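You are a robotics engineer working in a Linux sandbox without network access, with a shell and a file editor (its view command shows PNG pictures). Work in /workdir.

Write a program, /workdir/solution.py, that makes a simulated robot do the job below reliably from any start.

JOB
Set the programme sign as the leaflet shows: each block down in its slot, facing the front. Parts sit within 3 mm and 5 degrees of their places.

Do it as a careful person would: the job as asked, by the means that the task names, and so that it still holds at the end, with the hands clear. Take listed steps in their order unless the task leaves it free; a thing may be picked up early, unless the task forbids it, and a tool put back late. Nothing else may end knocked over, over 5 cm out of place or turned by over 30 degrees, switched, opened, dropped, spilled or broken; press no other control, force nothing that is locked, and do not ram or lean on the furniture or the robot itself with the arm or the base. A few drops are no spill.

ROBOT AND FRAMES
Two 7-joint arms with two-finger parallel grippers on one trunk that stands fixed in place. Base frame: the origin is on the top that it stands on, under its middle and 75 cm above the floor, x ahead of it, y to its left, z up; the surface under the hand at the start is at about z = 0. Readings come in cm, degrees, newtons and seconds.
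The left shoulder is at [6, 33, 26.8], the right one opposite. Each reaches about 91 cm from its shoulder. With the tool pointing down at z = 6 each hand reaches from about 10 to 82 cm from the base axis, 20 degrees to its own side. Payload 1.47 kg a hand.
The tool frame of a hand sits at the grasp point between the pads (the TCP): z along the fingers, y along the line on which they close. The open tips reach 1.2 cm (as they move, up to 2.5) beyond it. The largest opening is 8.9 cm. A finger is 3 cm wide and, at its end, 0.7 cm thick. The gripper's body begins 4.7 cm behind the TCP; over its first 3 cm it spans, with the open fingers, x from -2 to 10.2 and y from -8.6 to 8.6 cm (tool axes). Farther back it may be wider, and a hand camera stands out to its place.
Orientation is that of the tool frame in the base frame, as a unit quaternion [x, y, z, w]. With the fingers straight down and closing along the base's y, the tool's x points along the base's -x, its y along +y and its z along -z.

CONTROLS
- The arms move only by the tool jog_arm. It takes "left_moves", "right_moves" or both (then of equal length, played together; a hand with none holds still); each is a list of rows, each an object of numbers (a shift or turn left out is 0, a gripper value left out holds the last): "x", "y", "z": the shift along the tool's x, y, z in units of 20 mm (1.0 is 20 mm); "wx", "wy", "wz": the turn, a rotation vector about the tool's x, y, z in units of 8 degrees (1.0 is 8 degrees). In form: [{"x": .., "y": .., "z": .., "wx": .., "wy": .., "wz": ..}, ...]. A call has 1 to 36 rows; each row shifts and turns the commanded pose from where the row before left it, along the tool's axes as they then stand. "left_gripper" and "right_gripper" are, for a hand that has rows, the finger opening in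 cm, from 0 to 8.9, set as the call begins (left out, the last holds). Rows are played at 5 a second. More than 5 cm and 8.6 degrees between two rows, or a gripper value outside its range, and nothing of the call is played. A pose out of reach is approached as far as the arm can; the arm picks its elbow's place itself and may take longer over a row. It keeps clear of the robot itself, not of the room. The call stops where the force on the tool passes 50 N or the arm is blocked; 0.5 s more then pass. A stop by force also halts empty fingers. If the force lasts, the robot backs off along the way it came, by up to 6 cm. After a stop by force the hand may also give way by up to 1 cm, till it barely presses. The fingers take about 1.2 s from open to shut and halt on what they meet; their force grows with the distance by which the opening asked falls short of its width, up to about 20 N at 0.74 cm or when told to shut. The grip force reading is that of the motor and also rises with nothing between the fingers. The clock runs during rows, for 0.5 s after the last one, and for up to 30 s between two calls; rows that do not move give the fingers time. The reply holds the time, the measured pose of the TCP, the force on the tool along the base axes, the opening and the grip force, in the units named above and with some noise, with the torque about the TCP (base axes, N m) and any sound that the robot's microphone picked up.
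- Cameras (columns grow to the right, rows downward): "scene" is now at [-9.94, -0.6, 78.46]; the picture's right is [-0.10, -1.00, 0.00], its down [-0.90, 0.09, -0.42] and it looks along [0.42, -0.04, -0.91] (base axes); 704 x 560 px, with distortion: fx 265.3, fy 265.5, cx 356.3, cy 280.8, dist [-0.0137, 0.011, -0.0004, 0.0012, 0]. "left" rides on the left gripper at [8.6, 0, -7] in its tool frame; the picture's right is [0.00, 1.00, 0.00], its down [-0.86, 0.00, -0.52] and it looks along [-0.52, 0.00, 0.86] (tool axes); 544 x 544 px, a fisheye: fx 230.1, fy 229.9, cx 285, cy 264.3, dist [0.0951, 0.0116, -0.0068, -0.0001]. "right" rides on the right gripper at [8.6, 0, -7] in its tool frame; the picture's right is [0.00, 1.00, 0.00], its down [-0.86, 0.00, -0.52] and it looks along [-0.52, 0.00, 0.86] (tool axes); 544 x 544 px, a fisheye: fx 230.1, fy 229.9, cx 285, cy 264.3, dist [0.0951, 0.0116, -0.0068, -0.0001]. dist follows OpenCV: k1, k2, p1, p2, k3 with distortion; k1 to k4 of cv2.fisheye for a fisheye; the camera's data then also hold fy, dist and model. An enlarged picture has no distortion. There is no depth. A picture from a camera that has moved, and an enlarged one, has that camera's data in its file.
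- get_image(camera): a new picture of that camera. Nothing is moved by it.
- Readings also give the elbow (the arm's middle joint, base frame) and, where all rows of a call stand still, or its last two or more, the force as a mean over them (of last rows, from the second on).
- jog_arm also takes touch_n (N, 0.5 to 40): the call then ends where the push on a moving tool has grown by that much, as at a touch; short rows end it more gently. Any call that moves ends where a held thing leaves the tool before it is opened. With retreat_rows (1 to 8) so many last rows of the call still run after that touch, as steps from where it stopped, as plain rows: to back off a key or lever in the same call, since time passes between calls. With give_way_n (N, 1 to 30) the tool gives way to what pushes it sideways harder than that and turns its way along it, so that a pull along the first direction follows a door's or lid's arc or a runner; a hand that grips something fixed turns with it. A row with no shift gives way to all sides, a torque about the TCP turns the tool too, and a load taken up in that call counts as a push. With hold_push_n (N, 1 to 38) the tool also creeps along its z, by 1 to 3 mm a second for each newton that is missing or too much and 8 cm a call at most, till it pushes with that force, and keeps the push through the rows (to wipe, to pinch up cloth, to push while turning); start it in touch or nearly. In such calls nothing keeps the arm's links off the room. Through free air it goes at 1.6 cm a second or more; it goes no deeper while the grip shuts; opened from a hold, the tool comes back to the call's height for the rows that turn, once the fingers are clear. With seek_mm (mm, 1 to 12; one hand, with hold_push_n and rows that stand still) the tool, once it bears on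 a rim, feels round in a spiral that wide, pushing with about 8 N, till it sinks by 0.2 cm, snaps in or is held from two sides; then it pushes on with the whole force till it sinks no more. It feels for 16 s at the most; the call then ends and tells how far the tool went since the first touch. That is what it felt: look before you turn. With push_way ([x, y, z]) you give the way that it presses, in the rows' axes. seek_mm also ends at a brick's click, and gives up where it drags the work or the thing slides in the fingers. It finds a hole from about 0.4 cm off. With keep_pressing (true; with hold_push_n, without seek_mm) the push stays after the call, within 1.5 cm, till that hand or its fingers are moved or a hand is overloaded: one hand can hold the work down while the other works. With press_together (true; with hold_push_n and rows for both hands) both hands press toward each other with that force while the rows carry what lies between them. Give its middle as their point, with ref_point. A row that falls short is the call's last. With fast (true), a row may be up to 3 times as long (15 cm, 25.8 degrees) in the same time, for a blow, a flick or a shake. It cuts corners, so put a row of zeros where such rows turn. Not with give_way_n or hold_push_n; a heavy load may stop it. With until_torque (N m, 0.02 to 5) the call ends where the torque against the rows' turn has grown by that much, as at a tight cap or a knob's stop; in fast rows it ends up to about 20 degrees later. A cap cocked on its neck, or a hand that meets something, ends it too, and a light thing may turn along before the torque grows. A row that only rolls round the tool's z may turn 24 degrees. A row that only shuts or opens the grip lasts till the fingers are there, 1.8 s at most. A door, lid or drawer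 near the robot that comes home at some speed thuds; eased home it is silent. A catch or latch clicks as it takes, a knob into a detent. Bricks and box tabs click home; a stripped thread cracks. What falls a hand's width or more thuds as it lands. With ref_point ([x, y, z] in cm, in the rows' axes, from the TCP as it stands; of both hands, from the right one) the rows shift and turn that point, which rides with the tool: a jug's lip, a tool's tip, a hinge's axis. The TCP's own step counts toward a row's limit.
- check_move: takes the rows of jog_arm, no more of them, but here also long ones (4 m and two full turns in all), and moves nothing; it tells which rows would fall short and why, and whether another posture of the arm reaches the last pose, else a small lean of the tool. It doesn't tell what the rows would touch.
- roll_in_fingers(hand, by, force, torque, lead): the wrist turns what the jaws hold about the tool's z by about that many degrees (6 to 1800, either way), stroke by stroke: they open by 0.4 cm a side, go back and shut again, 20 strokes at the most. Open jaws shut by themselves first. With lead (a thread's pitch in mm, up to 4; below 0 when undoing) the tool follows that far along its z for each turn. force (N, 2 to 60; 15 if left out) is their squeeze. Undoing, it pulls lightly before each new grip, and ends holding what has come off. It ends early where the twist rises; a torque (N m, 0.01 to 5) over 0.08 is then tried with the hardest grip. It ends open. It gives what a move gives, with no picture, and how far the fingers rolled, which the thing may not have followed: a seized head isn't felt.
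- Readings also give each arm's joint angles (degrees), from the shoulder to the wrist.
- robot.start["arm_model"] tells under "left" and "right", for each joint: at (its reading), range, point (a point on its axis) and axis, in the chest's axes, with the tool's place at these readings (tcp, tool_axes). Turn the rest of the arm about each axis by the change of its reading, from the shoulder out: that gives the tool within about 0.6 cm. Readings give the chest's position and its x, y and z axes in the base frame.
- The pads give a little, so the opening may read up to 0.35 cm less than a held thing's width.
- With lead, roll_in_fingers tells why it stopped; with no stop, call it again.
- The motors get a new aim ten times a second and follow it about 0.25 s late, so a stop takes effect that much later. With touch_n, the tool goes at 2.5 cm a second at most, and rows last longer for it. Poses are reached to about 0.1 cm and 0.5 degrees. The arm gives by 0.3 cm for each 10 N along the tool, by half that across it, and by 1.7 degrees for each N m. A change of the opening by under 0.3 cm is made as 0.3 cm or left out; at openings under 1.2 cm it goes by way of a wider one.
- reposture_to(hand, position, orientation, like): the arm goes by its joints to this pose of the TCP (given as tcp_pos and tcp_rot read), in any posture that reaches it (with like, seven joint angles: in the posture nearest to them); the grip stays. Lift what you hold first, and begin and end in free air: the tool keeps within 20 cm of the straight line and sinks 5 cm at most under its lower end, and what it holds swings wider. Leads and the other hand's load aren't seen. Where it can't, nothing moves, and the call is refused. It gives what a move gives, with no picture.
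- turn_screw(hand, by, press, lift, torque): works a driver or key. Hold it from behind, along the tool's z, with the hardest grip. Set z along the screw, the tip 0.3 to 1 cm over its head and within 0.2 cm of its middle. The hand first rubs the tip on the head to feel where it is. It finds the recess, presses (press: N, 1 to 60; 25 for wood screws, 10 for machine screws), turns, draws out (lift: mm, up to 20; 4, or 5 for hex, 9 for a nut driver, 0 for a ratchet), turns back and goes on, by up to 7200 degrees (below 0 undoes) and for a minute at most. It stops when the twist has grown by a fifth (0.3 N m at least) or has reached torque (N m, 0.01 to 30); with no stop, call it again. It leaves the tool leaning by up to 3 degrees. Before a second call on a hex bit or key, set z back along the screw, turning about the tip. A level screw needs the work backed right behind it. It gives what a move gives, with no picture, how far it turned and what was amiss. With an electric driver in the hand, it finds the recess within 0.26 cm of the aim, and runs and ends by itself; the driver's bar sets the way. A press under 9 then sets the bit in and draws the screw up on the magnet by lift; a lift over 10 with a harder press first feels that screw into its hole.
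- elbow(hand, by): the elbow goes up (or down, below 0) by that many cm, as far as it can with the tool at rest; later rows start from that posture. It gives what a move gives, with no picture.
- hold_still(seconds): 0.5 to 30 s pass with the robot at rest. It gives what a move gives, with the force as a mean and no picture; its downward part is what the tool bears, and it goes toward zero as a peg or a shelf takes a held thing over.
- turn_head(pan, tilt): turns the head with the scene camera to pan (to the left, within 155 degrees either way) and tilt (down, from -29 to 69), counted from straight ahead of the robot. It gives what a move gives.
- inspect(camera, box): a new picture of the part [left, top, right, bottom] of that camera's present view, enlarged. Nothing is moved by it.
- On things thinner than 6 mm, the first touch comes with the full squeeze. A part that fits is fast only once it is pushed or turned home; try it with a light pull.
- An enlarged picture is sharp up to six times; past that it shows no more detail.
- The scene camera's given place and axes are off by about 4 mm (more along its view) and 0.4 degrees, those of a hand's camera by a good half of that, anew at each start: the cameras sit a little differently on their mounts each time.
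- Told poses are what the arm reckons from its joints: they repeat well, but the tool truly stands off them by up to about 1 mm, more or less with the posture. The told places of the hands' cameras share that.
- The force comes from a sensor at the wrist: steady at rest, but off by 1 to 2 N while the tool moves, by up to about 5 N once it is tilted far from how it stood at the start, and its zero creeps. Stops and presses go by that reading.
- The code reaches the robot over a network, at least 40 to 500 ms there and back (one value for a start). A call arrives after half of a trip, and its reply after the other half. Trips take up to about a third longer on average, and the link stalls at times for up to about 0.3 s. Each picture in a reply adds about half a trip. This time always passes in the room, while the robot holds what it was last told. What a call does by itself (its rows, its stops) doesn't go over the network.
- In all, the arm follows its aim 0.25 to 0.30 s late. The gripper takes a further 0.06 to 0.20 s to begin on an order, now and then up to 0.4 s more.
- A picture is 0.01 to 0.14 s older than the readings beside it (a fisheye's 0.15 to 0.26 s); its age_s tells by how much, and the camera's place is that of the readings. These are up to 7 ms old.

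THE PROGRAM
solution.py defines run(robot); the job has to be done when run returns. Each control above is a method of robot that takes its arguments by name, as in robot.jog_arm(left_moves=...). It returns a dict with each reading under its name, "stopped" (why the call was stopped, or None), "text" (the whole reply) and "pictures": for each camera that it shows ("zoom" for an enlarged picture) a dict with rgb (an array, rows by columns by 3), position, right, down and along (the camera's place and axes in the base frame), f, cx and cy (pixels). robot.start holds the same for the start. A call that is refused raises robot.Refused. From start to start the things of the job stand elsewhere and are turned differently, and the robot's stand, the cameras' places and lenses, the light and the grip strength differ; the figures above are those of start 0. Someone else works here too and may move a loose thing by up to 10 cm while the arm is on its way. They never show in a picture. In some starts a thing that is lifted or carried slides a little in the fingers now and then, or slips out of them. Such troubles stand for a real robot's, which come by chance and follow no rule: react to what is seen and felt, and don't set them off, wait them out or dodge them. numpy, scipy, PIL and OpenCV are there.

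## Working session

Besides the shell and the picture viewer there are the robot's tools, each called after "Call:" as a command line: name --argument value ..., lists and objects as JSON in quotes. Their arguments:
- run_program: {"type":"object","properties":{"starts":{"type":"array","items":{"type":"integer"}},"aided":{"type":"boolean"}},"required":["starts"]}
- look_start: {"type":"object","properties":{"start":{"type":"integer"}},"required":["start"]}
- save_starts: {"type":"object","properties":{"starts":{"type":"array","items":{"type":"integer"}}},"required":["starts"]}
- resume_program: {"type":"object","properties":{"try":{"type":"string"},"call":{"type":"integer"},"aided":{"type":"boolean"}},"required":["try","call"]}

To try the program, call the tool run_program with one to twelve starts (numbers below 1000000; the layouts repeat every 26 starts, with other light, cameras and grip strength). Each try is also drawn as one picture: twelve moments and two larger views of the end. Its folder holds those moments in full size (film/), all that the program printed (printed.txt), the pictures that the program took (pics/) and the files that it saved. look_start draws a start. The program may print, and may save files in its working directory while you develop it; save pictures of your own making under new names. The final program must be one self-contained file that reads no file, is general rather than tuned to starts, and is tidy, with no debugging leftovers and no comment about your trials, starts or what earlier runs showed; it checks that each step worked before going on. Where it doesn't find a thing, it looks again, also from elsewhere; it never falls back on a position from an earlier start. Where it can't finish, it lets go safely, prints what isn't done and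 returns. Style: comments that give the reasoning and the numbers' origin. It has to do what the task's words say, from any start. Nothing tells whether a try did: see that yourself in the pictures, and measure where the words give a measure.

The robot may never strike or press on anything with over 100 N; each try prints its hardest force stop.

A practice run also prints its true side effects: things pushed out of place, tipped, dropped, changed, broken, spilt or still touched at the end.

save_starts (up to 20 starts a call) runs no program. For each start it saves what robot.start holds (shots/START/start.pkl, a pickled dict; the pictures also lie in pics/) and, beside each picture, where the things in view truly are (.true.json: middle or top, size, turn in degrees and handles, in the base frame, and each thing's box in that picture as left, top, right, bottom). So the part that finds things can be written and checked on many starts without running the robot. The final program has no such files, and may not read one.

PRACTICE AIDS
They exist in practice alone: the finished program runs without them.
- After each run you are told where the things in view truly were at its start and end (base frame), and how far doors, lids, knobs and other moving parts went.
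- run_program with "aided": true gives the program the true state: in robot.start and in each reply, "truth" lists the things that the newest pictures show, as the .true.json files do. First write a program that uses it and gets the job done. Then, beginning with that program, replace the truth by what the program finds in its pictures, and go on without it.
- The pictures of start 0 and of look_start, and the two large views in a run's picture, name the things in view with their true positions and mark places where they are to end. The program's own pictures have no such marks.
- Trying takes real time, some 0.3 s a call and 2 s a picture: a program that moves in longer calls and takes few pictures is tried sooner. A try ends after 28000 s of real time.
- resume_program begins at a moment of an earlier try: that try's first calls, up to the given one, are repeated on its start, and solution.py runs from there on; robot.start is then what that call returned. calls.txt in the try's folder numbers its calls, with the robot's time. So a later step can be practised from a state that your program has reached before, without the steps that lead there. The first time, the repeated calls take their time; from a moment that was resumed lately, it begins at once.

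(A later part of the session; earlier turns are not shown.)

```bash
cd /workdir; cat dev/brief.py; export OMP_NUM_THREADS=1; python3 dev/brief.py 036_start4115 | tail -120
```

```text
import sys,re,numpy as np
from scipy.spatial.transform import Rotation as R
run=sys.argv[1]; a,b=(int(x) for x in sys.argv[2:4]) if len(sys.argv)>2 else (0,9999)
def P(p,e):
    p=np.array(p.split(),float); M=R.from_euler('ZYX',np.array(e.split(),float),degrees=True).as_matrix(); i=abs(M[2]).argmax()
    k=[['side','side'],['FU','FD'],['DOWN','up']][i][int(M[2,i]>0)]; lean=np.degrees(np.arccos(min(1,abs(M[2,i]))))
    ax=M[:,0] if i==2 else M[:,2]
    return '%s(%.1f,%.1f,%.1f)%.0f%s'%(k,*p,np.degrees(np.arctan2(ax[1],ax[0])),'~%.0f'%lean if lean>5 else '')
V=r'\[([^\]]*)\] \[([^\]]*)\]'; n=0; out=[]
for l in open(f'/workdir/runs/{run}/out.txt'):
    m=re.search(r'#(\d+)',l)
    if m and not l.startswith('!!!'): n=int(m[1])
    if not a<=n<=b: continue
    m=re.search(r'(\S+)@'+V+r'([PF]) q([\d.]+)',l)
    if 'DROP' in l or 'left the tool' in l: out.append('\n%d %s'%(n,'DROP' if 'DROP' in l else 'SLIP'))
    elif 'SURPRISE' in l and 'practice' not in l and 'slipped' not in l: out.append('%d !%s'%(n,l[13:50].strip()))
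    elif 'examine ->' in l:
        t=re.search(r'true (.*?) \[(.*?)\]',l); err=np.linalg.norm(np.array(t[2].split(','),float)-np.array(m[2].split(),float)) if t else 0
        out.append('%d ex %s %s q%s%s%s'%(n,m[1],P(m[2],m[3]),m[5][1:] if m[5][0]=='0' else 1,' ERR%.1f'%err if err>.3 else '',' REMOVED' if 'REMOVED' in l else ''))
    elif 'shove ->' in l: out.append('%d shove %s'%(n,'True' in l))
    elif 'plan ->' in l and not (m[4]=='P' and 'SLOT' in l):
        g=re.search(r"\('(\w)\w+', '(w[\d.]+)', '"+V+"', '(.*)'",l)
        if not g: s='%d NOPLAN %s'%(n,m[1])
        else:
            t=re.search(V,g[5]); s='%d %s %s%s>%s'%(n,m[1],g[1],g[2],P(t[1],t[2]) if t else 'SLOT')
        if s.split()[1:]!=(out[-1].split()[1:] if out else 0): out.append(s)
print(' | '.join(out))
82 T rw2.6>up(41.0,-17.0,2.3)45 | 99 T rw1.2>SLOT | 
107 SLIP | 137 ex _ up(39.3,-10.2,2.1)90~36 q.94 | 141 _ rw2.6>up(9.5,12.0,2.3)68 | 
147 DROP | 169 ex T side(18.1,14.6,4.1)77 q1 | 177 T rw1.2>up(41.0,-17.0,2.3)79 | 192 T rw1.2>SLOT | 
223 DROP | 
266 DROP | 288 ex A up(16.1,13.9,5.1)-88 q1 | 294 A rw1.2>SLOT | 
373 DROP | 556 ex ? up(17.9,39.8,3.2)89 q.98 | 568 ex K up(17.6,45.7,3.2)-94 q.98 | 723 ex ? up(25.4,37.0,3.2)88 q.98 | 736 ex ? up(23.5,-17.5,3.1)87 q1 | 782 ex ? up(17.9,39.9,3.2)88 q.96 | 834 ex ? up(23.4,-17.5,3.2)87 q.98 | 859 ex ? up(25.4,37.0,3.2)88 q.98 | 880 ex ? up(17.9,39.9,3.2)88 q.94 | 930 ex ? up(23.5,-17.5,3.2)88 q1 | 955 ex ? up(25.4,37.0,3.2)88 q.98
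```

```bash
cd /workdir; cat src/e_job.py
```

```text
# ---------------------------------------------------------------- the job

GOOD_FIT = 0.7      # share of the edges found; a right pose gives 0.8 and more, a wrong one about 0.5
STAND_FIT = 0.6     # less for the stand, whose edges fade in the shade of its blocks
PICKS = 12          # for one slot; a block that falls face down needs up to four more
SURVEYS = 40        # looks at the whole table: two would do, and each surprise costs one more
TRUNK = Box.spanning(np.eye(4), (-14, -4.5, 0), (4.5, 4.5, 25))     # the robot's own, which is bluish too
FAR = 47            # beyond the trays; other things stand there, and the leaflet hides much of the table

Hold = namedtuple('Hold', 'arm grip opening')


class Job:
    def __init__(self, robot):
        self.robot = robot
        self.arms = [Arm(robot, 'left'), Arm(robot, 'right')]
        self.cast = colour_cast(robot.start['pictures']['scene']['rgb'])
        self.head_correction = np.eye(4)
        self.leaflet = self.stand = None
        self.tiles, self.filled = {}, set()
        self.blocks, self.pockets, self.spots, self.unsearched = [], [], [], []
        self.ground = np.zeros(Relief.GROUND.shape[:2])
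        self.calibrated = False
        self.failed = []        # (arm, pose of its tool) where a pick or an insertion went wrong
        self.tries = Counter()  # picks made for each slot
        self.glances = itertools.cycle(((15, 58), (-15, 58), (0, 65)))  # pan and tilt; each has the table in view
        self.random = np.random.default_rng(0)

    # ------------------------------------------------------------ what stands where

    def sheet(self):
        return Box.spanning(self.leaflet, (-SHEET[0], -0.2, 0), (SHEET[0], 0.5, SHEET[1]))

    def others(self, block=None):
        return [Box(other.pose, BLOCK) for other in self.blocks if other is not block]

    def explained(self, block=None):
        """The boxes that account for blue in a picture, apart from that block."""
        boxes = self.others(block) + stand_boxes(self.stand, self.filled)[2:]
        return [self.sheet(), TRUNK] + [Box(box.pose, box.half + 0.2) for box in boxes]

    def screens(self, block=None):
        """All that can hide that block."""
        return self.explained(block) + stand_boxes(raised(self.stand, -RIM))

    def relief(self, block=None, slots=()):
        """All that a hand could run into, apart from that block and those in these slots."""
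        strips = [Box.spanning(self.leaflet, (-SHEET[0], -0.2, z), (SHEET[0], 0.5, z + 1)) for z in range(30)]
        blocks = [Box(box.pose, box.half + 0.2) for box in self.others(block)]     # as the head camera errs
        return Relief([Box(TRUNK.pose, TRUNK.half - (1.5, 1.5, 0)), *strips, *blocks, *map(pocket_box, self.pockets),
                       *stand_boxes(self.stand, self.filled - set(slots))], self.ground)

    def note_pocket(self, block):
        if block.pocketed:
            self.pockets = [pose for pose in self.pockets if distance(pose, block.pose) > 2.5] + [block.pose]

    def head_view(self, whole=None, points=None):
        if whole is None:
            picture = self.robot.get_image(camera='scene')['pictures']['scene']
        else:
            picture = enlarge(self.robot, 'scene', whole, points)
        return View(picture, self.cast, self.head_correction)

    def find_stand(self, view, screens=()):
        screens = [self.sheet(), *screens]
        # The rough pose can be half a slot off, and the fit would then lock on to the neighbouring slots.
        guesses = [rough @ shift(x=PITCH * part) for rough in search_stand(view, self.filled, screens)
                   for part in (0, -0.4, 0.4)]
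        pose, quality = fit_stand(view, guesses, self.filled, screens)
        if quality < STAND_FIT:
            raise Surprise('the stand is not seen well enough')
        return pose

    def overview(self):
        """Finds the leaflet and the stand. Returns the whole view, a close one of the stand, and its pose there."""
        whole = self.head_view()
        try:
            self.leaflet = find_leaflet(whole)
        except Surprise:
            if not self.tiles:      # once it is read, blocks in the stand may well hide its bars
                raise
        if not self.tiles:
            close = self.head_view(whole, self.sheet().corners())
            self.tiles = read_leaflet(close, find_leaflet(close))
        rough = search_stand(whole, self.filled, [self.sheet()])[0]
        close = self.head_view(whole, Box.spanning(rough, (*-STAND - 4, 0), (*STAND + 4, 10)).corners())
        return whole, close, self.find_stand(close)

    def survey(self):
        """Parks the hands and finds everything anew with the head camera."""
        for arm in self.arms:
            arm.park()
        try:
            whole, close, seen = self.overview()
        except Surprise:
            pan, tilt = next(self.glances)
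            self.robot.turn_head(pan=pan, tilt=tilt)    # the next look is another one
            raise
        if not self.calibrated:
            self.stand = level(seen)
            for arm in self.arms:
                self.calibrate(arm)
            self.calibrated = True
            return self.survey()
        if distance(seen, self.stand) < 2 and angle(seen, self.stand) < 2:
            # The stand has not moved since a hand measured it: the difference is the head camera's error.
            self.head_correction = self.head_correction @ inv(close.pose) @ self.stand @ inv(seen) @ close.pose
            whole, close = (View(view.lens, self.cast, self.head_correction) for view in (whole, close))
        else:
            self.stand = level(seen)
        self.filled = {slot for slot in self.filled if self.top_is_blue(close, slot)}
        self.blocks = []
        places = [patch.mean(0) for patch in blue_patches(whole, (22, 0, 3.5), 60, self.explained())]
        places = np.reshape([place for place in places if 3 < place[0] < FAR + 13], (-1, 3))
        while len(places):
            # One sharp enlargement holds a tray and a bit more.
            group = norm(places - places[places[:, 1].argmax()], axis=1) < 28
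            corners = np.concatenate([Box(shift(*place), np.full(3, 4.5)).corners() for place in places[group]])
            close = self.head_view(whole, corners)
            self.check_pockets(close)
            for place in places[group]:
                self.notice(close, place, 8)
            places = places[~group]
        self.map_table(whole)
        self.unsearched = self.blind_spots(whole.eye)

    def blind_spots(self, eye):
        """Places that the head camera cannot see, or not well, each with the side to look at it from.

        They lie behind the shoulders, along the stand's far side and at its far end, behind the
        camera's own pole, and beyond the trays. Together with its view they cover the table.
        """
        end, side = -np.sign(apply(inv(self.stand), eye)[:2])
        by_stand = [(apply(self.stand, (x, y, 3)), heading(self.stand[:3, 0]) + yaw)
                    for x, y, yaw in ((9, 9 * side, 0), (-9, 9 * side, 180), (18 * end, 0, 90))]
        fixed = [(np.array([x, y, 3.0]), 90 * np.sign(y))
                 for x, y in ((18, 45), (18, -45), (12, 0), (16, 16), (16, -16), (38, 35), (38, -35))]
        return fixed[:2] + by_stand + fixed[2:]

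    def top_is_blue(self, view, slot):
        top = apply(self.stand @ slot_pose(slot), lattice(np.linspace(-1, 1, 11), np.linspace(-0.3, 0.3, 5), BLOCK[2]))
        return is_block(view.colours(top)).mean() > 0.6

    def is_new(self, point):
        return all(box.gap(point) > 0.6 for box in self.others())

    def check_pockets(self, view):
        """Adds the blocks that still stand in known pockets, so that one that fell among them is told apart."""
        for pocket in self.pockets:
            if self.is_new(pocket[:3, 3]) and view.sees(Box(pocket, BLOCK).corners()).all():
                block = best_block([view], [(pocket, True)], RESTING, [])
                block.read([view], self.tiles)
                if block.quality > (0.5 if block.marked else GOOD_FIT) and distance(block.pose, pocket) < 0.6:
                    block.pose = shift(*(pocket - block.pose)[:3, 3]) @ block.pose
                    self.blocks.append(block)

    def notice(self, view, place, radius):
        """Adds the blocks round that place that are not yet known.

        Blocks that touch in the picture make one patch, so what each leaves unexplained is looked at anew.
        """
        tried = []
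        while True:
            points = [patch.mean(0) for patch in blue_patches(view, place, radius, self.explained())]
            points = [point for point in points if norm(point - place) < radius - 2.5 and self.is_new(point)
                      and all(norm(point - other) > 1 for other in tried)]
            if not points:
                return
            tried.append(points[0])
            block = block_from_one_view(view, points[0], self.stand, self.explained())
            if block.pose[0, 3] > FAR and block.quality < 0.6:     # some other blue thing, such as a pen
                continue
            block.read([view], self.tiles)
            # One view gives no height: what seems to be inside the stand is in truth on top of it.
            while min(box.gap(block.pose[:3, 3]) for box in stand_boxes(self.stand)) < 0.5:
                block.pose = shift(*0.3 * unit(view.eye - block.pose[:3, 3])) @ block.pose
                block.pocketed = False
            self.blocks.append(block)
            self.note_pocket(block)

    def map_table(self, view):
        """Notes where the trays' boards and other things are, and spots with 3 cm of bare table all round."""
        grid = Relief.GROUND
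        x, y = grid[..., 0], grid[..., 1]
        rgb = view.colours(grid + BOARD * UP)
        seen = view.sees(grid, [self.sheet(), TRUNK] + stand_boxes(self.stand, self.filled))
        # Far off, whatever is dark or hidden is taken to be as tall as a pen in a cup, and leaning as far.
        other = (is_block(rgb) & view.sees(grid, [Box(box.pose, box.half + 1.5) for box in self.others()])) | ~seen
        other = cv2.dilate(np.uint8(other & (x > FAR + 5) | (x > FAR + 17)), np.ones((11, 11)))
        self.ground = np.maximum(BOARD * (is_wood(rgb) & seen), 16 * other)
        # Farther out lie the arms' bases and the table's edges.
        bare = ~is_wood(rgb) & ~is_block(rgb) & seen & (3 < x) & (x < FAR) & (abs(y) < 23)
        room = 0.5 * cv2.distanceTransform(np.uint8(bare), cv2.DIST_L2, 5)
        self.spots = [(spot, min(free, 6)) for spot, free in zip(grid[room > 3], room[room > 3])]

    # ------------------------------------------------------------ looking with the hands

    def nearest_arms(self, point):
        return sorted(self.arms, key=lambda arm: norm(point - arm.shoulder))

    def approach(self, arm, tool):
        """Brings the arm to its entry pose, if it can go from there to the tool's pose."""
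        for other in self.arms:
            if other is not arm:
                other.park()
        if not 1 < arm.opening < 3.2:
            arm.set_fingers(2 * BLOCK[1] + SPARE)
        try:
            arm.enter(tool)
        except self.robot.Refused:
            return False
        return arm.can_follow([raised(tool, HOVER), tool])

    def calibrate(self, arm):
        """Corrects the hand camera's given place from views of the stand from all sides."""
        views, stands = [], []
        for yaw in (0, 90, 180, 270):
            tool = self.stand @ turn(z=yaw) @ shift(-3, 0, 17) @ DOWN
            if arm.fits(tool, self.relief(), 0, 3) and self.approach(arm, tool):
                arm.move([raised(tool, 3), tool])
                view = arm.look()
                with contextlib.suppress(Surprise):     # the other sides may do
                    stands.append(self.find_stand(view))
                    views.append(view)
        if len(views) < 2:
            raise Surprise('the %s hand cannot look at the stand' % arm.name)
        correction, stand, miss = solve_mount(views, stands)
        if miss > 0.25:
            raise Surprise('the stand has moved')
        arm.correction, self.stand = arm.correction @ correction, stand

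    def view_from(self, point, azimuth, block=None):
        """Puts a hand camera where it looks down on the point from about that side; returns its arm."""
        relief, near = self.relief(), Box(shift(*point), np.full(3, 1.6)).corners()
        screens = self.others(block) + [self.sheet()] + stand_boxes(self.stand, self.filled)
        for (aside, out), arm, twist in itertools.product(
                ((0, 13), (-30, 13), (30, 13), (0, 8), (-50, 12), (50, 12), (-40, 6), (40, 6)),
                self.nearest_arms(point), (-35, 35, 0, -75, 75)):
            eye = shift(*point) @ turn(z=azimuth + aside) @ shift(out, 0, 18)
            tool = eye @ turn(z=twist) @ DOWN @ shift(*-arm.mount[:3, 3])
            view = arm.foresee(tool)
            if (view.sees(near).all() and view.sees(point[None] + 0.5 * UP, screens).all()
                    and arm.fits(tool, relief, 0, 3) and self.approach(arm, tool)):
                arm.move([raised(tool, HOVER), tool])
                return arm
        return None

    def examine(self, block):
        """Goes round a block with a hand camera till its pose is sure and its glyph read, or all is seen."""
        block.examined, views, middles = True, [], []
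        front = heading(-block.pose[:3, 1]) if abs(block.pose[2, 1]) < 0.7 else heading(block.pose[:3, 0])
        seats = self.pockets + [self.stand @ slot_pose(slot) for slot in self.tiles if slot not in self.filled]
        point, empty = block.pose[:3, 3], 0
        for side in (0, 180, 90, 270):
            arm = self.view_from(point, front + side, block)
            if arm is None:
                continue
            middle = blue_near(arm.look(), point, self.explained(block))
            if middle is None:
                empty += 1
                continue
            point = middle      # its place may have been some cm off
            views.append(arm.look(Box(shift(*point), np.full(3, 4.0)).corners()))
            middles.append(middle)
            if len(views) > 1:
                found = block_from_views(views, middles, self.screens(block), seats)
                block.pose, block.pocketed, block.quality = found.pose, found.pocketed, found.quality
                block.slots, block.marked = set(), False
                block.read(views, self.tiles, self.others(block))
                spare, face_down = block.marked and block.pocketed, abs(block.pose[2, 1]) > 0.9 and not block.marked
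                if block.quality > GOOD_FIT and (block.slots or spare or face_down):
                    break
        if empty > len(views):
            self.blocks.remove(block)
        elif block.quality > GOOD_FIT and Box(block.pose, BLOCK).corners()[:, 2].min() < BOARD / 2:
            # It is down on the table: a pocket noted there was misjudged, or its tray has been moved.
< truncated lines 278-387 >
...ontinue
                for goal, way in self.ways(arm, tool, grip, kinds, relief):
                    if max(map(arm.stretch, way)) > STRETCH - 0.4:      # the block may be that much farther off
                        continue
                    if not self.approach(arm, tool):
                        unreached.append((arm, tool))
                        break
                    if arm.can_follow([raised(tool, HOVER), tool, *way]):
                        return Hold(arm, grip, opening), goal if rank else None
        return None

    # ------------------------------------------------------------ handling

    def pick(self, block, arm, grip, opening):
        """Measures the block from just above it and takes it."""
        self.failed.append((arm, block.pose @ grip))    # struck off again if all goes well
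        arm.move([raised(block.pose @ grip, HOVER + 3), raised(block.pose @ grip, HOVER)], width_in(grip) + SPARE)
        view = arm.look(Box(block.pose, BLOCK + 1.2).corners())
        # The head camera errs by up to 0.4 cm; farther off it may be another block, in a tray that was moved.
        guesses = [(shift(x, y) @ block.pose, block.pocketed) for x, y in itertools.product((0, -0.3, 0.3), repeat=2)]
        found = best_block([view], guesses, RESTING, self.screens(block))
        if found.quality > GOOD_FIT and distance(found.pose, block.pose) < 0.8:
            block.pose = found.pose
        elif block.pocketed or found.quality < 0.4:     # a loose one was measured from several sides already
            raise Surprise('a block is not where it was')
        self.note_pocket(block)
        tool = block.pose @ grip
        arm.move([raised(tool, 3.2)], opening)
        if arm.feel(tool) > 0.3:
            raise Surprise('the fingers did not get down to the block')
        arm.settle(tool)
        off = inv(arm.tool) @ tool
        arm.set_fingers(0)
        if not -0.4 < arm.opening - width_in(grip) < 0.2:    # the pads give by up to 0.35 cm
            arm.set_fingers(opening)
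            raise Surprise('the fingers did not close on the block')
        # The pads square and centre the block; an error along them stays.
        arm.held = shift(off[0, 3], 0, off[2, 3]) @ turn(y=turn_of(off)[1]) @ inv(grip)
        self.blocks.remove(block)
        self.failed.pop()

    def watch_stand(self, arm):
        """The stand as the hand's camera sees it from close by; None if it has been moved.

        From there all slots look alike, so the fit begins at the last known pose. In doubt the
        hand rises till the stand's ends are in view.
        """
        screens = [self.sheet(), Box(arm.tool @ arm.held, BLOCK + 0.7)]
        pose, quality = fit_stand(arm.look(), [self.stand], self.filled, screens)
        if quality < STAND_FIT or distance(pose, self.stand) > 0.6 or angle(pose, self.stand) > 2:
            low = arm.tool
            arm.move([raised(low, 10) if arm.may_reach(raised(low, 10), 2) else arm.entry(low)])
            found = self.find_stand(arm.look(), [Box(arm.tool @ arm.held, BLOCK + 0.7)])
            if distance(found, pose) > 0.6 or angle(found, pose) > 2:
                self.stand = level(found)
                return None
            arm.move([low])
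        self.stand = level(pose)
        return pose

    def insert(self, arm, slot):
        """Carries the held block to its slot and feels it in; where it won't go, it stays in the hand."""
        seat = slot_pose(slot)
        for _ in range(3):
            # Look from beside the row, where no other block stands behind the held one.
            camera = apply(seat @ inv(arm.held), arm.mount[:3, 3])[0]
            lookout = shift(np.clip(camera, -13, 13) - camera, 4.9 * np.sign(seat[1, 3]) - seat[1, 3]) @ seat
            ways = (self.carrying(arm, arm.tool, self.stand @ end @ inv(arm.held), arm.held, self.relief())
                    for end in (lookout, seat))
            way = next((way[:-1] for way in ways if way and arm.can_follow(way[:-1])), None)
            if way is None:
                break
            arm.move(way)
            seen = self.watch_stand(arm)
            if seen is None:
                continue
            arm.held = block_in_hand(arm.look(Box(arm.tool @ arm.held, BLOCK + 1.5).corners()), arm.tool, arm.held)
            tool = frame((seen @ seat)[:3, 3], self.stand[:3, :3]) @ inv(arm.held)
            above, ready = at_height(tool, arm.tool[2, 3]), raised(tool, DEPTH + 0.4)
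            if not (arm.fits(tool, self.relief(), 2 * BLOCK[1], 2 * BLOCK[1] + 1, margin=0.03, spare=-1)
                    and arm.can_follow([above, tool])):
                break
            arm.move([above])
            if arm.feel(ready) < 0.2:
                arm.settle(ready)
            # The slot leaves 0.6 mm a side, less than the arm's own error, so the block may land on the rim.
            # A push may ease it over the rounded edge. Only then feel round: inside the slot that tugs the stand.
            if arm.feel(raised(tool, -0.3)) > 0.55:
                arm.press([STILL] * 4, 8)
            if arm.tool[2, 3] - tool[2, 3] > 0.5:
                arm.press([STILL] * 3, 8, seek_mm=4)
            if -0.4 < arm.tool[2, 3] - tool[2, 3] < DEPTH - 0.4:    # it may have slid down in the fingers since
                arm.set_fingers(2 * BLOCK[1] + 1)
                self.check_seated(arm, slot)
                return
        self.failed.append((arm, self.stand @ seat @ inv(arm.held)))

    def check_seated(self, arm, slot):
        arm.jog(arm.rows([raised(arm.tool, 4)]) + [STILL])  # after a press it may end a little aside
        arm.move([raised(arm.tool, 2)], 2 * BLOCK[1] + SPARE)
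        seat = self.stand @ slot_pose(slot)
        view = arm.look(Box(seat, BLOCK + 1.2).corners())
        found = best_block([view], [(seat, True)], (0.3, 0.3, 0.3, 2, 2, 2), stand_boxes(self.stand, self.filled)[2:])
        if found.quality < 0.5 or distance(found.pose, seat) > DEPTH / 2:
            raise Surprise('the block does not sit in its slot')
        self.filled.add(slot)

    def set_down(self, arm, slot, planned=None):
        """Sets the held block down by touch, as planned or else wherever it can; returns its pose."""
        relief, grip = self.relief(), inv(arm.held)
        first = [] if planned is None else [(planned, self.carrying(arm, arm.tool, planned @ grip, arm.held, relief))]
        others = (way for kinds in self.rests(slot) for way in self.ways(arm, arm.tool, grip, kinds, relief))
        for goal, way in itertools.chain(first, others):
            if way and arm.can_follow(way):
                arm.move(way[:-1])
                arm.move([raised(way[-1], 2.5)])
                if abs(self.let_go(arm, raised(way[-1], -1.0)) - 1.0) > 0.4:
                    raise Surprise('the block did not come down as it was held')
                return goal
        raise Surprise('there is no place to set the block down')

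    def let_go(self, arm, lowest):
        """Lowers the held block till it bears on something, and leaves it; returns how far short of `lowest`."""
        short = arm.feel(lowest)
        if short > 0.5 and not arm.stopped:     # it is still in the air
            arm.enter(arm.tool)
            raise Surprise('the block cannot be lowered there')
        arm.set_fingers(arm.opening + 1)
        arm.move([raised(arm.tool, HOVER)])
        return short

    def free_hands(self):
        """Puts down what a hand still holds: on the bare table, or failing that just where it is."""
        for arm in self.arms:
            try:
                if arm.held is not None:
                    self.set_down(arm, min(self.tiles))
            except Surprise:
                if arm.held is not None:
                    self.let_go(arm, at_height(arm.tool, 2.5))

    def step(self):
        """Moves one block on; False if none can be moved. One that has twice defied the hand waits for more room."""
        for patience in (2, np.inf):
            for slot, block in self.tasks():
                if sum(distance(tool, block.pose) < 5 for _, tool in self.failed) < patience and self.fill(slot, block):
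                    return True
        return False

    def tasks(self):
        """Slots with their blocks: fallen blocks first, as they are in the way, then slots that a hand can get at."""
        for block in self.fallen():
            slots = [slot for slot in self.open_slots() if slot in block.slots or not block.slots]
            if slots:
                yield max(slots, key=lambda slot: self.sits_in(slot, block)), block
        for slot in self.open_slots():
            block, seat = self.block_for(slot), self.stand @ slot_pose(slot)
            relief = self.relief(block)
            if block and any(arm.fits(seat @ grip, relief, 2 * BLOCK[1], 2 * BLOCK[1] + 1)
                             for _, grip in grips(seat) if can_insert(grip) for arm in self.arms):
                yield slot, block

    def sits_in(self, slot, block):
        seat = self.stand @ slot_pose(slot)
        return slot in block.slots and distance(block.pose, seat) < 0.45 and angle(block.pose, seat) < 6

    def fill(self, slot, block):
        """Brings the block one step nearer to the slot; False if it is stuck for now."""
        if self.sits_in(slot, block):
            self.blocks.remove(block)
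            self.filled.add(slot)
            return True
        self.tries[slot] += 1
        while not self.bring(block, slot):
            if not self.make_room(block):
                block.stuck = not self.shove(block)
                break
        self.tries[slot] -= block.stuck
        return not block.stuck

    def shove(self, block):
        """Moves a block that the fingers can't get round to where they can."""
        if block.pocketed:
            return False
        relief, centre = self.relief(block), block.pose[:3, 3]
        # It may graze things, but is not to run into any, fall farther than off a tray, or near the table's edge.
        body = Box(block.pose, BLOCK - 0.25).skin(0.5)
        foot = np.array([[*centre[:2], body[:, 2].min() - BOARD - 0.65]])
        body = body[relief.free(body)]      # the rest only seems to be inside something
        edge = heading(block.pose[:3, abs(block.pose[2, :3]).argmin()])     # a narrow gap runs along its edges
        steps = [apply(turn(z=edge + yaw), (length, 0, 0)) for length in (2, 4, 7) for yaw in range(0, 360, 15)]
        steps = [step for step in steps
                 if not relief.clears(foot + step) and abs(centre + step)[1] < max(abs(centre[1]), 35)
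                 and all(relief.clears(body + part * step) for part in np.linspace(0.2, 1, 9))]
        freeing = (step for step in steps
                   if any(self.holds(Block(shift(*step) @ block.pose, False, 0), relief, self.stand)))
        unreached = []
        for step in itertools.chain(freeing, self.random.permutation(steps)):
            for (on_top, tool, end), arm in itertools.product(strokes(block.pose, step), self.nearest_arms(centre)):
                if (not all(arm.fits(raised(tool + part * (end - tool), 0.2 * on_top), relief, 0, 0)
                            for part in np.linspace(0, 1, 6))
                        or any(who is arm and angle(pose, tool) < 20 for who, pose in unreached)):
                    continue
                if not (self.approach(arm, tool) and arm.can_follow([raised(tool, HOVER), tool, end])):
                    unreached.append((arm, tool))
                    continue
                arm.move([raised(tool, HOVER), raised(tool, 2.5)], opening=0)
                if on_top and abs(arm.feel(raised(tool, -1.0)) - 1.0) < 0.7:
                    arm.press(arm.rows([shift(*step) @ arm.tool], 0.4) + [STILL] * 2, 3)
                elif not on_top and arm.feel(tool) < 0.3:
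                    arm.feel(end)
                block.pose, block.examined = shift(*(arm.tool - tool)[:2, 3]) @ block.pose, False
                arm.move([raised(arm.tool, HOVER)])
                return True
        return False

    def make_room(self, block):
        """Takes a set block out to the table, if the few next to a fallen one keep the hand from it."""
        seats = {slot: self.stand @ slot_pose(slot) for slot in self.filled}
        near = sorted((slot for slot in seats if distance(seats[slot], block.pose) < 9),
                      key=lambda slot: distance(seats[slot], block.pose))
        if block.pocketed or not any(self.holds(block, self.relief(block, near), self.stand)):
            return False
        for slot in near:
            neighbour = Block(seats[slot], True, 1.0)
            self.filled.remove(slot)
            self.blocks.append(neighbour)
            if self.bring(neighbour, slot):
                return True
            self.blocks.remove(neighbour)
            self.filled.add(slot)
        return False

    def bring(self, block, slot):
        """Brings the block to the slot if it is known to belong there and can go, else to the bare table."""
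        planned = self.plan(block, slot)
        if planned is None:
            return False
        hold, goal = planned
        self.pick(block, *hold)
        if goal is None:
            self.insert(hold.arm, slot)
        if hold.arm.held is not None:
            block.pose = self.set_down(hold.arm, slot, goal)
            # Once it stands, an unread block shows both its faces.
            block.pocketed, block.examined = False, bool(block.slots) or not block.upright()
            self.blocks.append(block)
        return True

    def open_slots(self):
        """The slots still worth a try, the lower step first: blocks on the upper one are in the hand's way."""
        return sorted(slot for slot in self.tiles if slot not in self.filled and self.tries[slot] < PICKS)


def run(robot):
    job, idle = Job(robot), 0
    troubles = (Surprise, robot.Refused, np.linalg.LinAlgError)     # a fit can fail outright on a poor picture
    for _ in range(SURVEYS):
        try:
            job.free_hands()
            job.survey()
            if not job.open_slots() or idle > 1:
                break
            steps = 0
            while job.step():
                steps += 1
            idle = 0 if steps else idle + 1
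            job.failed.clear()      # with all else done there is more room, and they are worth another try
        except troubles as trouble:
            print('Looking again:', trouble)
    else:
        with contextlib.suppress(*troubles):
            job.free_hands()
            for arm in job.arms:
                arm.park()
    missing = ['%s step, slot %d' % (('lower', 'upper')[step], column + 1)
               for step, column in sorted(set(job.tiles) - job.filled)]
    if not job.tiles:
        print('Not done: the leaflet could not be read.')
    else:
        print('Not done: ' + '; '.join(missing) if missing else 'The sign is set.')
```

```bash
cd /workdir; cat src/a_geometry.py src/b_vision.py
```

```text
"""Sets the programme sign as the leaflet shows it.

The head camera finds the stand, the leaflet and the blocks. A block is told by comparing its
face with the leaflet's tiles, so neither the text nor the font is built in. Each block is then
measured again by a hand camera, taken by its faces, and felt into its slot. A block that can't
go straight there (it lies, has slid in the fingers, or no one grip reaches both places) is first
stood up on the bare table. Whatever comes as a surprise leads to a new look at the whole table.

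Lengths are in cm, angles in degrees, forces in N. A pose is a 4 x 4 matrix in the base frame.
Block, stand and leaflet all have x along the reading direction, y to the back and z up.
"""
import contextlib
import copy
import functools
import itertools
from collections import Counter, namedtuple

import cv2
import numpy as np
from numpy.linalg import inv, norm
from scipy.ndimage import binary_fill_holes, gaussian_filter1d
from scipy.optimize import least_squares
from scipy.spatial.transform import Rotation

# The things' own sizes, measured in enlarged pictures.
BLOCK = np.array([1.3, 0.6, 2.3])       # half sizes of a block
ROUNDING = 0.08                         # radius of its edges
STAND = np.array([16.0, 5.5])           # half length and half depth of the stand
RISER = 0.95                            # y where its upper step begins
STEPS = ((-2.77, 2.8), (3.21, 6.8))     # y of the slots and height, for lower and upper step
RIM = 0.17                              # the steps' edges are rounded, and show that much below the top
COLUMNS, PITCH = 10, 3.05               # slots in a step, and their spacing
SLOT = np.array([1.36, 0.66])           # half sizes of a slot's mouth
DEPTH = 1.2                             # of a slot, and of a pocket in the trays
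POCKET = np.array([1.95, 1.25])         # half outer sizes of a pocket
BOARD = 0.9                             # thickness of a tray
SHEET = np.array([21.0, 29.7])          # half width and height of the leaflet (A3)
BARS, BAR = (5.8, 16.15), 19.8          # heights of its two brown bars, and their half length
TILE_RISE, TILE_PITCH = 3.45, 3.875     # a tile's middle above its bar, and the tiles' spacing

UP = np.array([0.0, 0.0, 1.0])
DOWN = np.diag([1.0, -1.0, -1.0, 1.0])  # a tool that points down, its camera towards +x
CORNERS = np.array(list(itertools.product((-1, 1), repeat=3)), float)


class Surprise(Exception):
    """The world is not as it was last seen, or a step did not work."""


# ---------------------------------------------------------------- geometry

def frame(position=(0, 0, 0), axes=np.eye(3)):
    pose = np.eye(4)
    pose[:3, :3], pose[:3, 3] = axes, position
    return pose


def shift(x=0.0, y=0.0, z=0.0):
    return frame((x, y, z))


def turn(x=0.0, y=0.0, z=0.0):
    """The turn by a rotation vector."""
    return frame(axes=Rotation.from_rotvec((x, y, z), degrees=True).as_matrix())


def nudge(six):
    return shift(*six[:3]) @ turn(*six[3:])


def turn_of(pose):
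    return Rotation.from_matrix(pose[:3, :3]).as_rotvec(degrees=True)


def heading(vector):
    return np.degrees(np.arctan2(vector[1], vector[0]))


def level(pose, height=0.0):
    """The pose set upright at that height."""
    return shift(*pose[:2, 3], height) @ turn(z=heading(pose[:3, 0]))


def raised(pose, by):
    return shift(z=by) @ pose


def at_height(pose, height):
    return raised(pose, height - pose[2, 3])


def apply(pose, points):
    return np.asarray(points) @ pose[:3, :3].T + pose[:3, 3]


def unit(vectors):
    return vectors / norm(vectors, axis=-1, keepdims=True)


def distance(a, b):
    return norm(a[:3, 3] - b[:3, 3])


def angle(a, b):
    return norm(turn_of(inv(a) @ b))


def lattice(xs, ys, zs):
    return np.stack(np.meshgrid(xs, ys, zs, indexing='ij'), -1).squeeze()


class Box(namedtuple('Box', 'pose half')):
    @classmethod
    def spanning(cls, pose, low, high):
        low, high = np.array(low, float), np.array(high, float)
        return cls(pose @ shift(*(low + high) / 2), abs(high - low) / 2)

    def corners(self):
        return apply(self.pose, CORNERS * self.half)

    def skin(self, spacing):
        """Points on its faces."""
        points = lattice(*[np.linspace(-h, h, int(2 * h / spacing) + 2) for h in self.half])
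        return apply(self.pose, points[(abs(points) >= self.half - 1e-6).any(-1)])

    def gap(self, points):
        """How far outside the points lie (below 0: inside)."""
        beyond = abs(apply(inv(self.pose), points)) - self.half
        return norm(np.maximum(beyond, 0), axis=-1) + np.minimum(beyond.max(-1), 0)

    def hides(self, points, eye):
        """Whether the line of sight passes through the box; its own faces stay in view."""
        back, half = inv(self.pose), self.half - 0.02
        start = apply(back, eye)
        way = apply(back, points) - start + 1e-9
        a, b = (-half - start) / way, (half - start) / way
        enter, leave = np.minimum(a, b).max(-1), np.maximum(a, b).min(-1)
        return (0 < enter) & (enter < np.minimum(leave, 1))


def slot_pose(slot):
    """Where a seated block is, in the stand's frame. A slot is (step, column)."""
    y, top = STEPS[slot[0]]
    return shift((slot[1] - (COLUMNS - 1) / 2) * PITCH, y, top - DEPTH + BLOCK[2])


def stand_boxes(pose, filled=(), grown=0.0):
    """The two steps, and the blocks in the filled slots."""
    return ([Box.spanning(pose, (-STAND[0], front, 0), (*STAND, top))
             for front, (_, top) in zip((-STAND[1], RISER), STEPS)]
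            + [Box(pose @ slot_pose(slot), BLOCK + grown) for slot in filled])


def pocket_box(pose):
    """The pocket round the foot of a block."""
    return Box.spanning(pose, (*-POCKET, -BLOCK[2]), (*POCKET, DEPTH - BLOCK[2]))


def hand_parts(narrow, wide):
    """Low and high corners, in the tool's frame, of the hand's half on the side of +y.

    First a finger from its tip to its lever, as it sweeps between the two openings; then palm, body,
    camera and wrist. All are measured in pictures of the hand.
    """
    finger = [((-1.5, narrow / 2, near), (1.5, wide / 2 + thick, far)) for near, far, thick in
              ((1.3, 2.5, 0.7), (-1.5, 1.3, 1.35), (-3, -1.5, 2.6), (-4, -3, 3.8), (-7.7, -4, 4.8))]
    return np.array(finger + [((-2, 0, -7.7), (3.2, 5.2, -4.7)), ((-5.8, 0, -14), (3.5, 5.2, -7.7)),
                              ((3.5, 0, -13), (11, 1.8, -6.3)), ((-5.5, 0, -30), (5.5, 5.5, -14))])


def hand_screens(tool, opening):
    """The parts of a hand that its own camera sees."""
    return [Box.spanning(tool, low * (1, side, 1), high * (1, side, 1))
            for low, high in hand_parts(opening, opening)[:6] for side in (-1, 1)]


@functools.lru_cache(None)
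def hand_skin(narrow, wide, margin):
    """Points that far outside the fingers, and farther outside the parts whose shape is known less well."""
    boxes = [Box.spanning(np.eye(4), *part) for part in hand_parts(narrow, wide)]
    half = np.concatenate([Box(box.pose, box.half + margin + extra).skin(0.4 + 1.4 * extra)
                           for box, extra in zip(boxes, (0, 0, 0, 0.2, 0.2, 0.3, 0.3, 0.5, 0.5))])
    return np.r_[half, half * (1, -1, 1)]


class Relief:
    """How high things stand over the table. What is clear of it has a free way down, too."""
    GROUND = lattice(np.arange(-20, 80, 0.5), np.arange(-70, 70, 0.5), 0)
    CELL = 0.1

    def __init__(self, boxes=(), ground=np.zeros(GROUND.shape[:2])):
        self.top = cv2.resize(np.float32(ground), None, fx=0.5 / self.CELL, fy=0.5 / self.CELL,
                              interpolation=cv2.INTER_NEAREST)
        for corners in sorted((box.corners() for box in boxes), key=lambda corners: corners[:, 2].max()):
            cv2.fillConvexPoly(self.top, cv2.convexHull(self.cells(corners)[:, ::-1]), corners[:, 2].max())

    def cells(self, points):
        return np.int32((points[:, :2] - self.GROUND[0, 0, :2] + 0.25) / self.CELL)

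    def free(self, points):
        return points[:, 2] > self.top.take(np.ravel_multi_index(self.cells(points).T, self.top.shape, mode='clip'))

    def clears(self, points):
        return self.free(points).all()

    def clears_hand(self, tool, narrow, wide, margin=0.1):
        skin = hand_skin(round(narrow, 1), round(wide, 1), margin)
        return all(self.clears(apply(tool, skin[::step])) for step in (23, 1))  # a sample first, for speed

# ---------------------------------------------------------------- pictures

def colour_cast(rgb):
    """The commonest colour among bright pixels; table, leaflet and arms are all neutral."""
    pixels = rgb[::3, ::3].reshape(-1, 3).astype(float)
    pixels = pixels[(pixels.min(1) > 30) & (pixels.max(1) < 250)]
    tint = np.log(pixels) - np.log(pixels).mean(1, keepdims=True)
    cast = np.zeros(3)
    for width in (0.2, 0.15, 0.1, 0.07, 0.05, 0.05):
        weight = pixels.min(1) ** 2 * np.exp(-((tint - cast) ** 2).sum(1) / (2 * width ** 2))
        cast = weight @ tint / weight.sum()
    return np.exp(cast)


BLUENESS = np.array([-0.5, -0.5, 1.0])


def is_blue(rgb):
    """Blocks measure 0.3 and more, the table 0, wood -0.3 and less."""
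    return rgb @ BLUENESS > 0.14 * (rgb.mean(-1) + 10)


def is_wood(rgb):
    return rgb @ BLUENESS < -0.14 * (rgb.mean(-1) + 10)


def is_block(rgb):
    """Seen aslant a block mirrors the tray and loses its blue, but it stays darker than all round it."""
    red = rgb[..., 0]
    return is_blue(rgb) | (~is_wood(rgb) & (red < 0.42 * np.median(red)))


def is_brown(rgb):
    """The stand's wood and the leaflet's bars are redder than the yellowish trays and floor."""
    light = rgb.mean(-1) + 10
    return (rgb @ (1, -1.8, 0.8) > 0.03 * light) & (rgb @ (1, 0, -1) > 0.1 * light)


class View:
    """A picture that is read at points in space."""

    def __init__(self, picture, cast, correction=np.eye(4), screens=()):
        self.lens = picture
        self.rgb = cv2.GaussianBlur(picture['rgb'].astype(np.float32), (0, 0), 0.6) / cast.astype(np.float32)
        axes = np.column_stack([picture[name] for name in ('right', 'down', 'along')])
        self.pose = frame(picture['position'], Rotation.from_matrix(axes).as_matrix()) @ correction
        self.eye = self.pose[:3, 3]
        self.screens = list(screens)    # the hand's own parts

    def pixels(self, points):
        """Columns and rows of the points, and whether they are in the picture."""
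        x, y, z = np.moveaxis(apply(inv(self.pose), points), -1, 0)
        model, k = self.lens.get('model'), self.lens.get('dist')
        radius = np.hypot(x, y) + 1e-9
        angle = np.arctan2(radius, z)
        if model == 'fisheye':
            scale = angle * np.polyval([*k[::-1], 1], angle ** 2) / radius
            u, v = x * scale, y * scale
        else:
            u, v = x / np.maximum(z, 0.1), y / np.maximum(z, 0.1)
        if model == 'radial':
            r2 = u * u + v * v
            gain = np.polyval([k[4], k[1], k[0], 1], r2)
            u, v = (u * gain + 2 * k[2] * u * v + k[3] * (r2 + 2 * u * u),
                    v * gain + 2 * k[3] * u * v + k[2] * (r2 + 2 * v * v))
        column = self.lens['f'] * u + self.lens['cx']
        row = self.lens.get('fy', self.lens['f']) * v + self.lens['cy']
        rows, columns = self.rgb.shape[:2]
        # A fisheye's picture fades to black 61 degrees off its axis.
        inside = (angle < np.radians(60)) & (column > 0) & (row > 0) & (column < columns - 1) & (row < rows - 1)
        return column, row, inside

    def colours(self, points):
        """The colours at a 2-D or 3-D array of points."""
        column, row = (a.reshape(len(a), -1).astype(np.float32) for a in self.pixels(points)[:2])
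        return cv2.remap(self.rgb, column, row, cv2.INTER_LINEAR).reshape(points.shape)

    def sees(self, points, screens=()):
        seen = self.pixels(points)[2]
        for box in [*self.screens, *screens]:
            seen[seen] = ~box.hides(points[seen], self.eye)
        return seen

    def cast_on(self, points, height):
        """Where the lines of sight through the points meet a level plane."""
        way = points - self.eye
        return self.eye + way * (height - self.eye[2]) / way[..., 2:]


def level_grid(centre, radius, step):
    ticks = step * np.arange(-int(radius / step), int(radius / step) + 1)
    return lattice(centre[0] + ticks, centre[1] + ticks, centre[2])


def blobs(mask, grid, least):
    """The mask's patches of at least that area, largest first, as points of the grid."""
    _, labels, stats, _ = cv2.connectedComponentsWithStats(mask.astype(np.uint8))
    area = stats[:, cv2.CC_STAT_AREA] * norm(grid[1, 0] - grid[0, 0]) ** 2
    return [grid[labels == i] for i in np.argsort(-area) if i > 0 and area[i] >= least]


def match_outlines(view, colour, shapes, centre, radius, step, screens=()):
    """Slides the outline of each shape (a list of boxes round the origin) over the picture.

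    Returns for each shape its best place at the centre's height, the area gained there
    (inside the outline: area of that colour less area of other colours), and the outline's area.
    """
    def outline(box):
        flat = view.cast_on(box.corners() + centre, centre[2]) - centre
        return cv2.convexHull((flat[:, 1::-1] / step).astype(np.float32))

    hulls = [[outline(box) for box in shape] for shape in shapes]
    half = int(max(abs(hull).max() for parts in hulls for hull in parts)) + 1
    grid = level_grid(centre, radius + half * step, step)
    mask = binary_fill_holes(colour(view.colours(grid)))    # glyphs are holes in the blue
    evidence = (np.where(mask, 1, -1) * view.sees(grid, screens)).astype(np.float32)
    results = []
    for parts in hulls:
        stencil = np.zeros((2 * half + 1,) * 2, np.float32)
        for hull in parts:
            cv2.fillConvexPoly(stencil, np.int32(16 * (hull + half)), 1, shift=4)
        gain = cv2.GaussianBlur(cv2.matchTemplate(evidence, stencil, cv2.TM_CCORR), (3, 3), 0)
        i, j = np.unravel_index(gain.argmax(), gain.shape)
        results.append((grid[i + half, j + half], gain[i, j] * step ** 2, stencil.sum() * step ** 2))
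    return results


# A short piece of an edge in a thing's frame. `contrast` weighs the colours whose rise towards
# `out` marks it (zeros: any change does); it shows `bulge` farther out, as the edge is rounded.
Edge = namedtuple('Edge', 'middle half out contrast bulge')
ANY = np.zeros(3)


def stand_edges(eye):
    edges = []
    for (y, top), sides in zip(STEPS, (((-STAND[1], -1),), ((RISER, -1), (STAND[1], 1)))):
        top -= RIM
        for x in PITCH * (np.arange(COLUMNS) - (COLUMNS - 1) / 2):
            for s in (-1, 1):   # a slot is darker than its rim
                edges.append(Edge((x, y + s * SLOT[1], top), (0.9, 0, 0), (0, s, 0), (1, 0, 0), 0))
                edges.append(Edge((x + s * SLOT[0], y, top), (0, 0.4, 0), (s, 0, 0), (1, 0, 0), 0))
            edges += [Edge((x, side, top), (1, 0, 0), (0, s, 0), ANY, 0) for side, s in sides]
        edges += [Edge((s * STAND[0], y + d, top), (0, 0.6, 0), (s, 0, 0), ANY, 0)
                  for s in (-1, 1) for d in (-1.3, 0, 1.3)]
    return edges


def block_edges(eye):
    edges, core, axes = [], BLOCK - ROUNDING, np.eye(3)
    for along, s, t in itertools.product(range(3), (-1, 1), (-1, 1)):
        one, other = s * axes[along - 1], t * axes[along - 2]
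        facing = [face @ eye > abs(face) @ BLOCK for face in (one, other)]
        pieces = int(round(BLOCK[along] / 0.35))
        half = axes[along] * (BLOCK[along] - 0.15) / pieces
        for k in range(1 - pieces, pieces, 2):
            middle = (one + other) * core + k * half
            if all(facing):
                edges.append(Edge(middle + 0.7 * ROUNDING * (one + other), half, one - other, ANY, 0))
            elif any(facing):
                edges.append(Edge(middle, half, one + other, -BLUENESS, ROUNDING))
    return edges


def measure_edges(view, model, pose, screens, reach):
    """Looks across each edge in view for where it really is.

    Returns, in the thing's frame, the edges' places, the directions looked along, and how far
    along them each edge was found (nan: not at all).
    """
    eye = apply(inv(pose), view.eye)
    middle, half, out, contrast, bulge = (np.array(a, float) for a in zip(*model(eye)))
    across = unit(np.cross(middle - eye, half))
    across *= np.sign((across * out).sum(1))[:, None]
    middle = middle + bulge[:, None] * across
    seen = view.sees(apply(pose, middle + half), screens) & view.sees(apply(pose, middle - half), screens)
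    middle, half, across, contrast = middle[seen], half[seen], across[seen], contrast[seen]
    if not seen.any():
        return middle, across, np.zeros(0)
    offsets, step = np.linspace(-reach, reach, 41, retstep=True)
    points = (middle[:, None, None] + np.linspace(-1, 1, 10)[:, None, None] * half[:, None, None]
              + offsets[:, None] * across[:, None, None])
    profile = view.colours(apply(pose, points)).mean(1) + 8
    slope = gaussian_filter1d(profile, 0.03 / step, axis=1, order=1, mode='nearest')
    slope /= step * profile.mean((1, 2))[:, None, None]
    strength = np.where(contrast.any(1)[:, None], (slope * contrast[:, None]).sum(2), norm(slope, axis=2))
    peak = np.clip(strength.argmax(1), 1, len(offsets) - 2)
    before, at, after = (strength[np.arange(len(peak)), peak + d] for d in (-1, 0, 1))
    found = offsets[peak] + step * 0.5 * (before - after) / (before - 2 * at + after - 1e-9)
    # A true edge changes the colour by about a tenth or more within a millimetre.
    return middle, across, np.where((at >= before) & (at >= after) & (at > 1.0), found, np.nan)


def fit_edges(views, model, pose, slack, screens, reaches=(0.4, 0.3, 0.2, 0.2), axes=np.eye(4)):
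    """Moves the pose till the model's edges lie on those in the pictures.

    `slack` is how far it may be off along and about `axes`. Returns the pose and the share of
    the edges in view that were found within a millimetre of their place.
    """
    own = np.kron(np.eye(2), axes[:3, :3].T @ pose[:3, :3])
    moved, stiffness = np.zeros(6), own.T / np.square(slack) @ own
    for reach in reaches:
        measured = [measure_edges(view, model, pose, screens(pose), reach) for view in views]
        middle, across, found = (np.concatenate(a) for a in zip(*measured))
        if len(found) < 4:
            return pose, 0.0
        lever = np.c_[across, np.radians(np.cross(middle, across))][np.isfinite(found)]
        miss, change = found[np.isfinite(found)], np.zeros(6)
        for spread in reach * np.array([1, 0.6, 0.4, 0.25, 0.2, 0.2]):
            weight = 1 / (spread ** 2 + (lever @ change - miss) ** 2)   # Cauchy: strays count little
            change = np.linalg.solve(lever.T * weight @ lever + stiffness,
                                     lever.T * weight @ miss - stiffness @ moved)
        pose, moved = pose @ nudge(change), moved + change
    return pose, np.sum(abs(lever @ change - miss) < 0.1) / len(found)
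```

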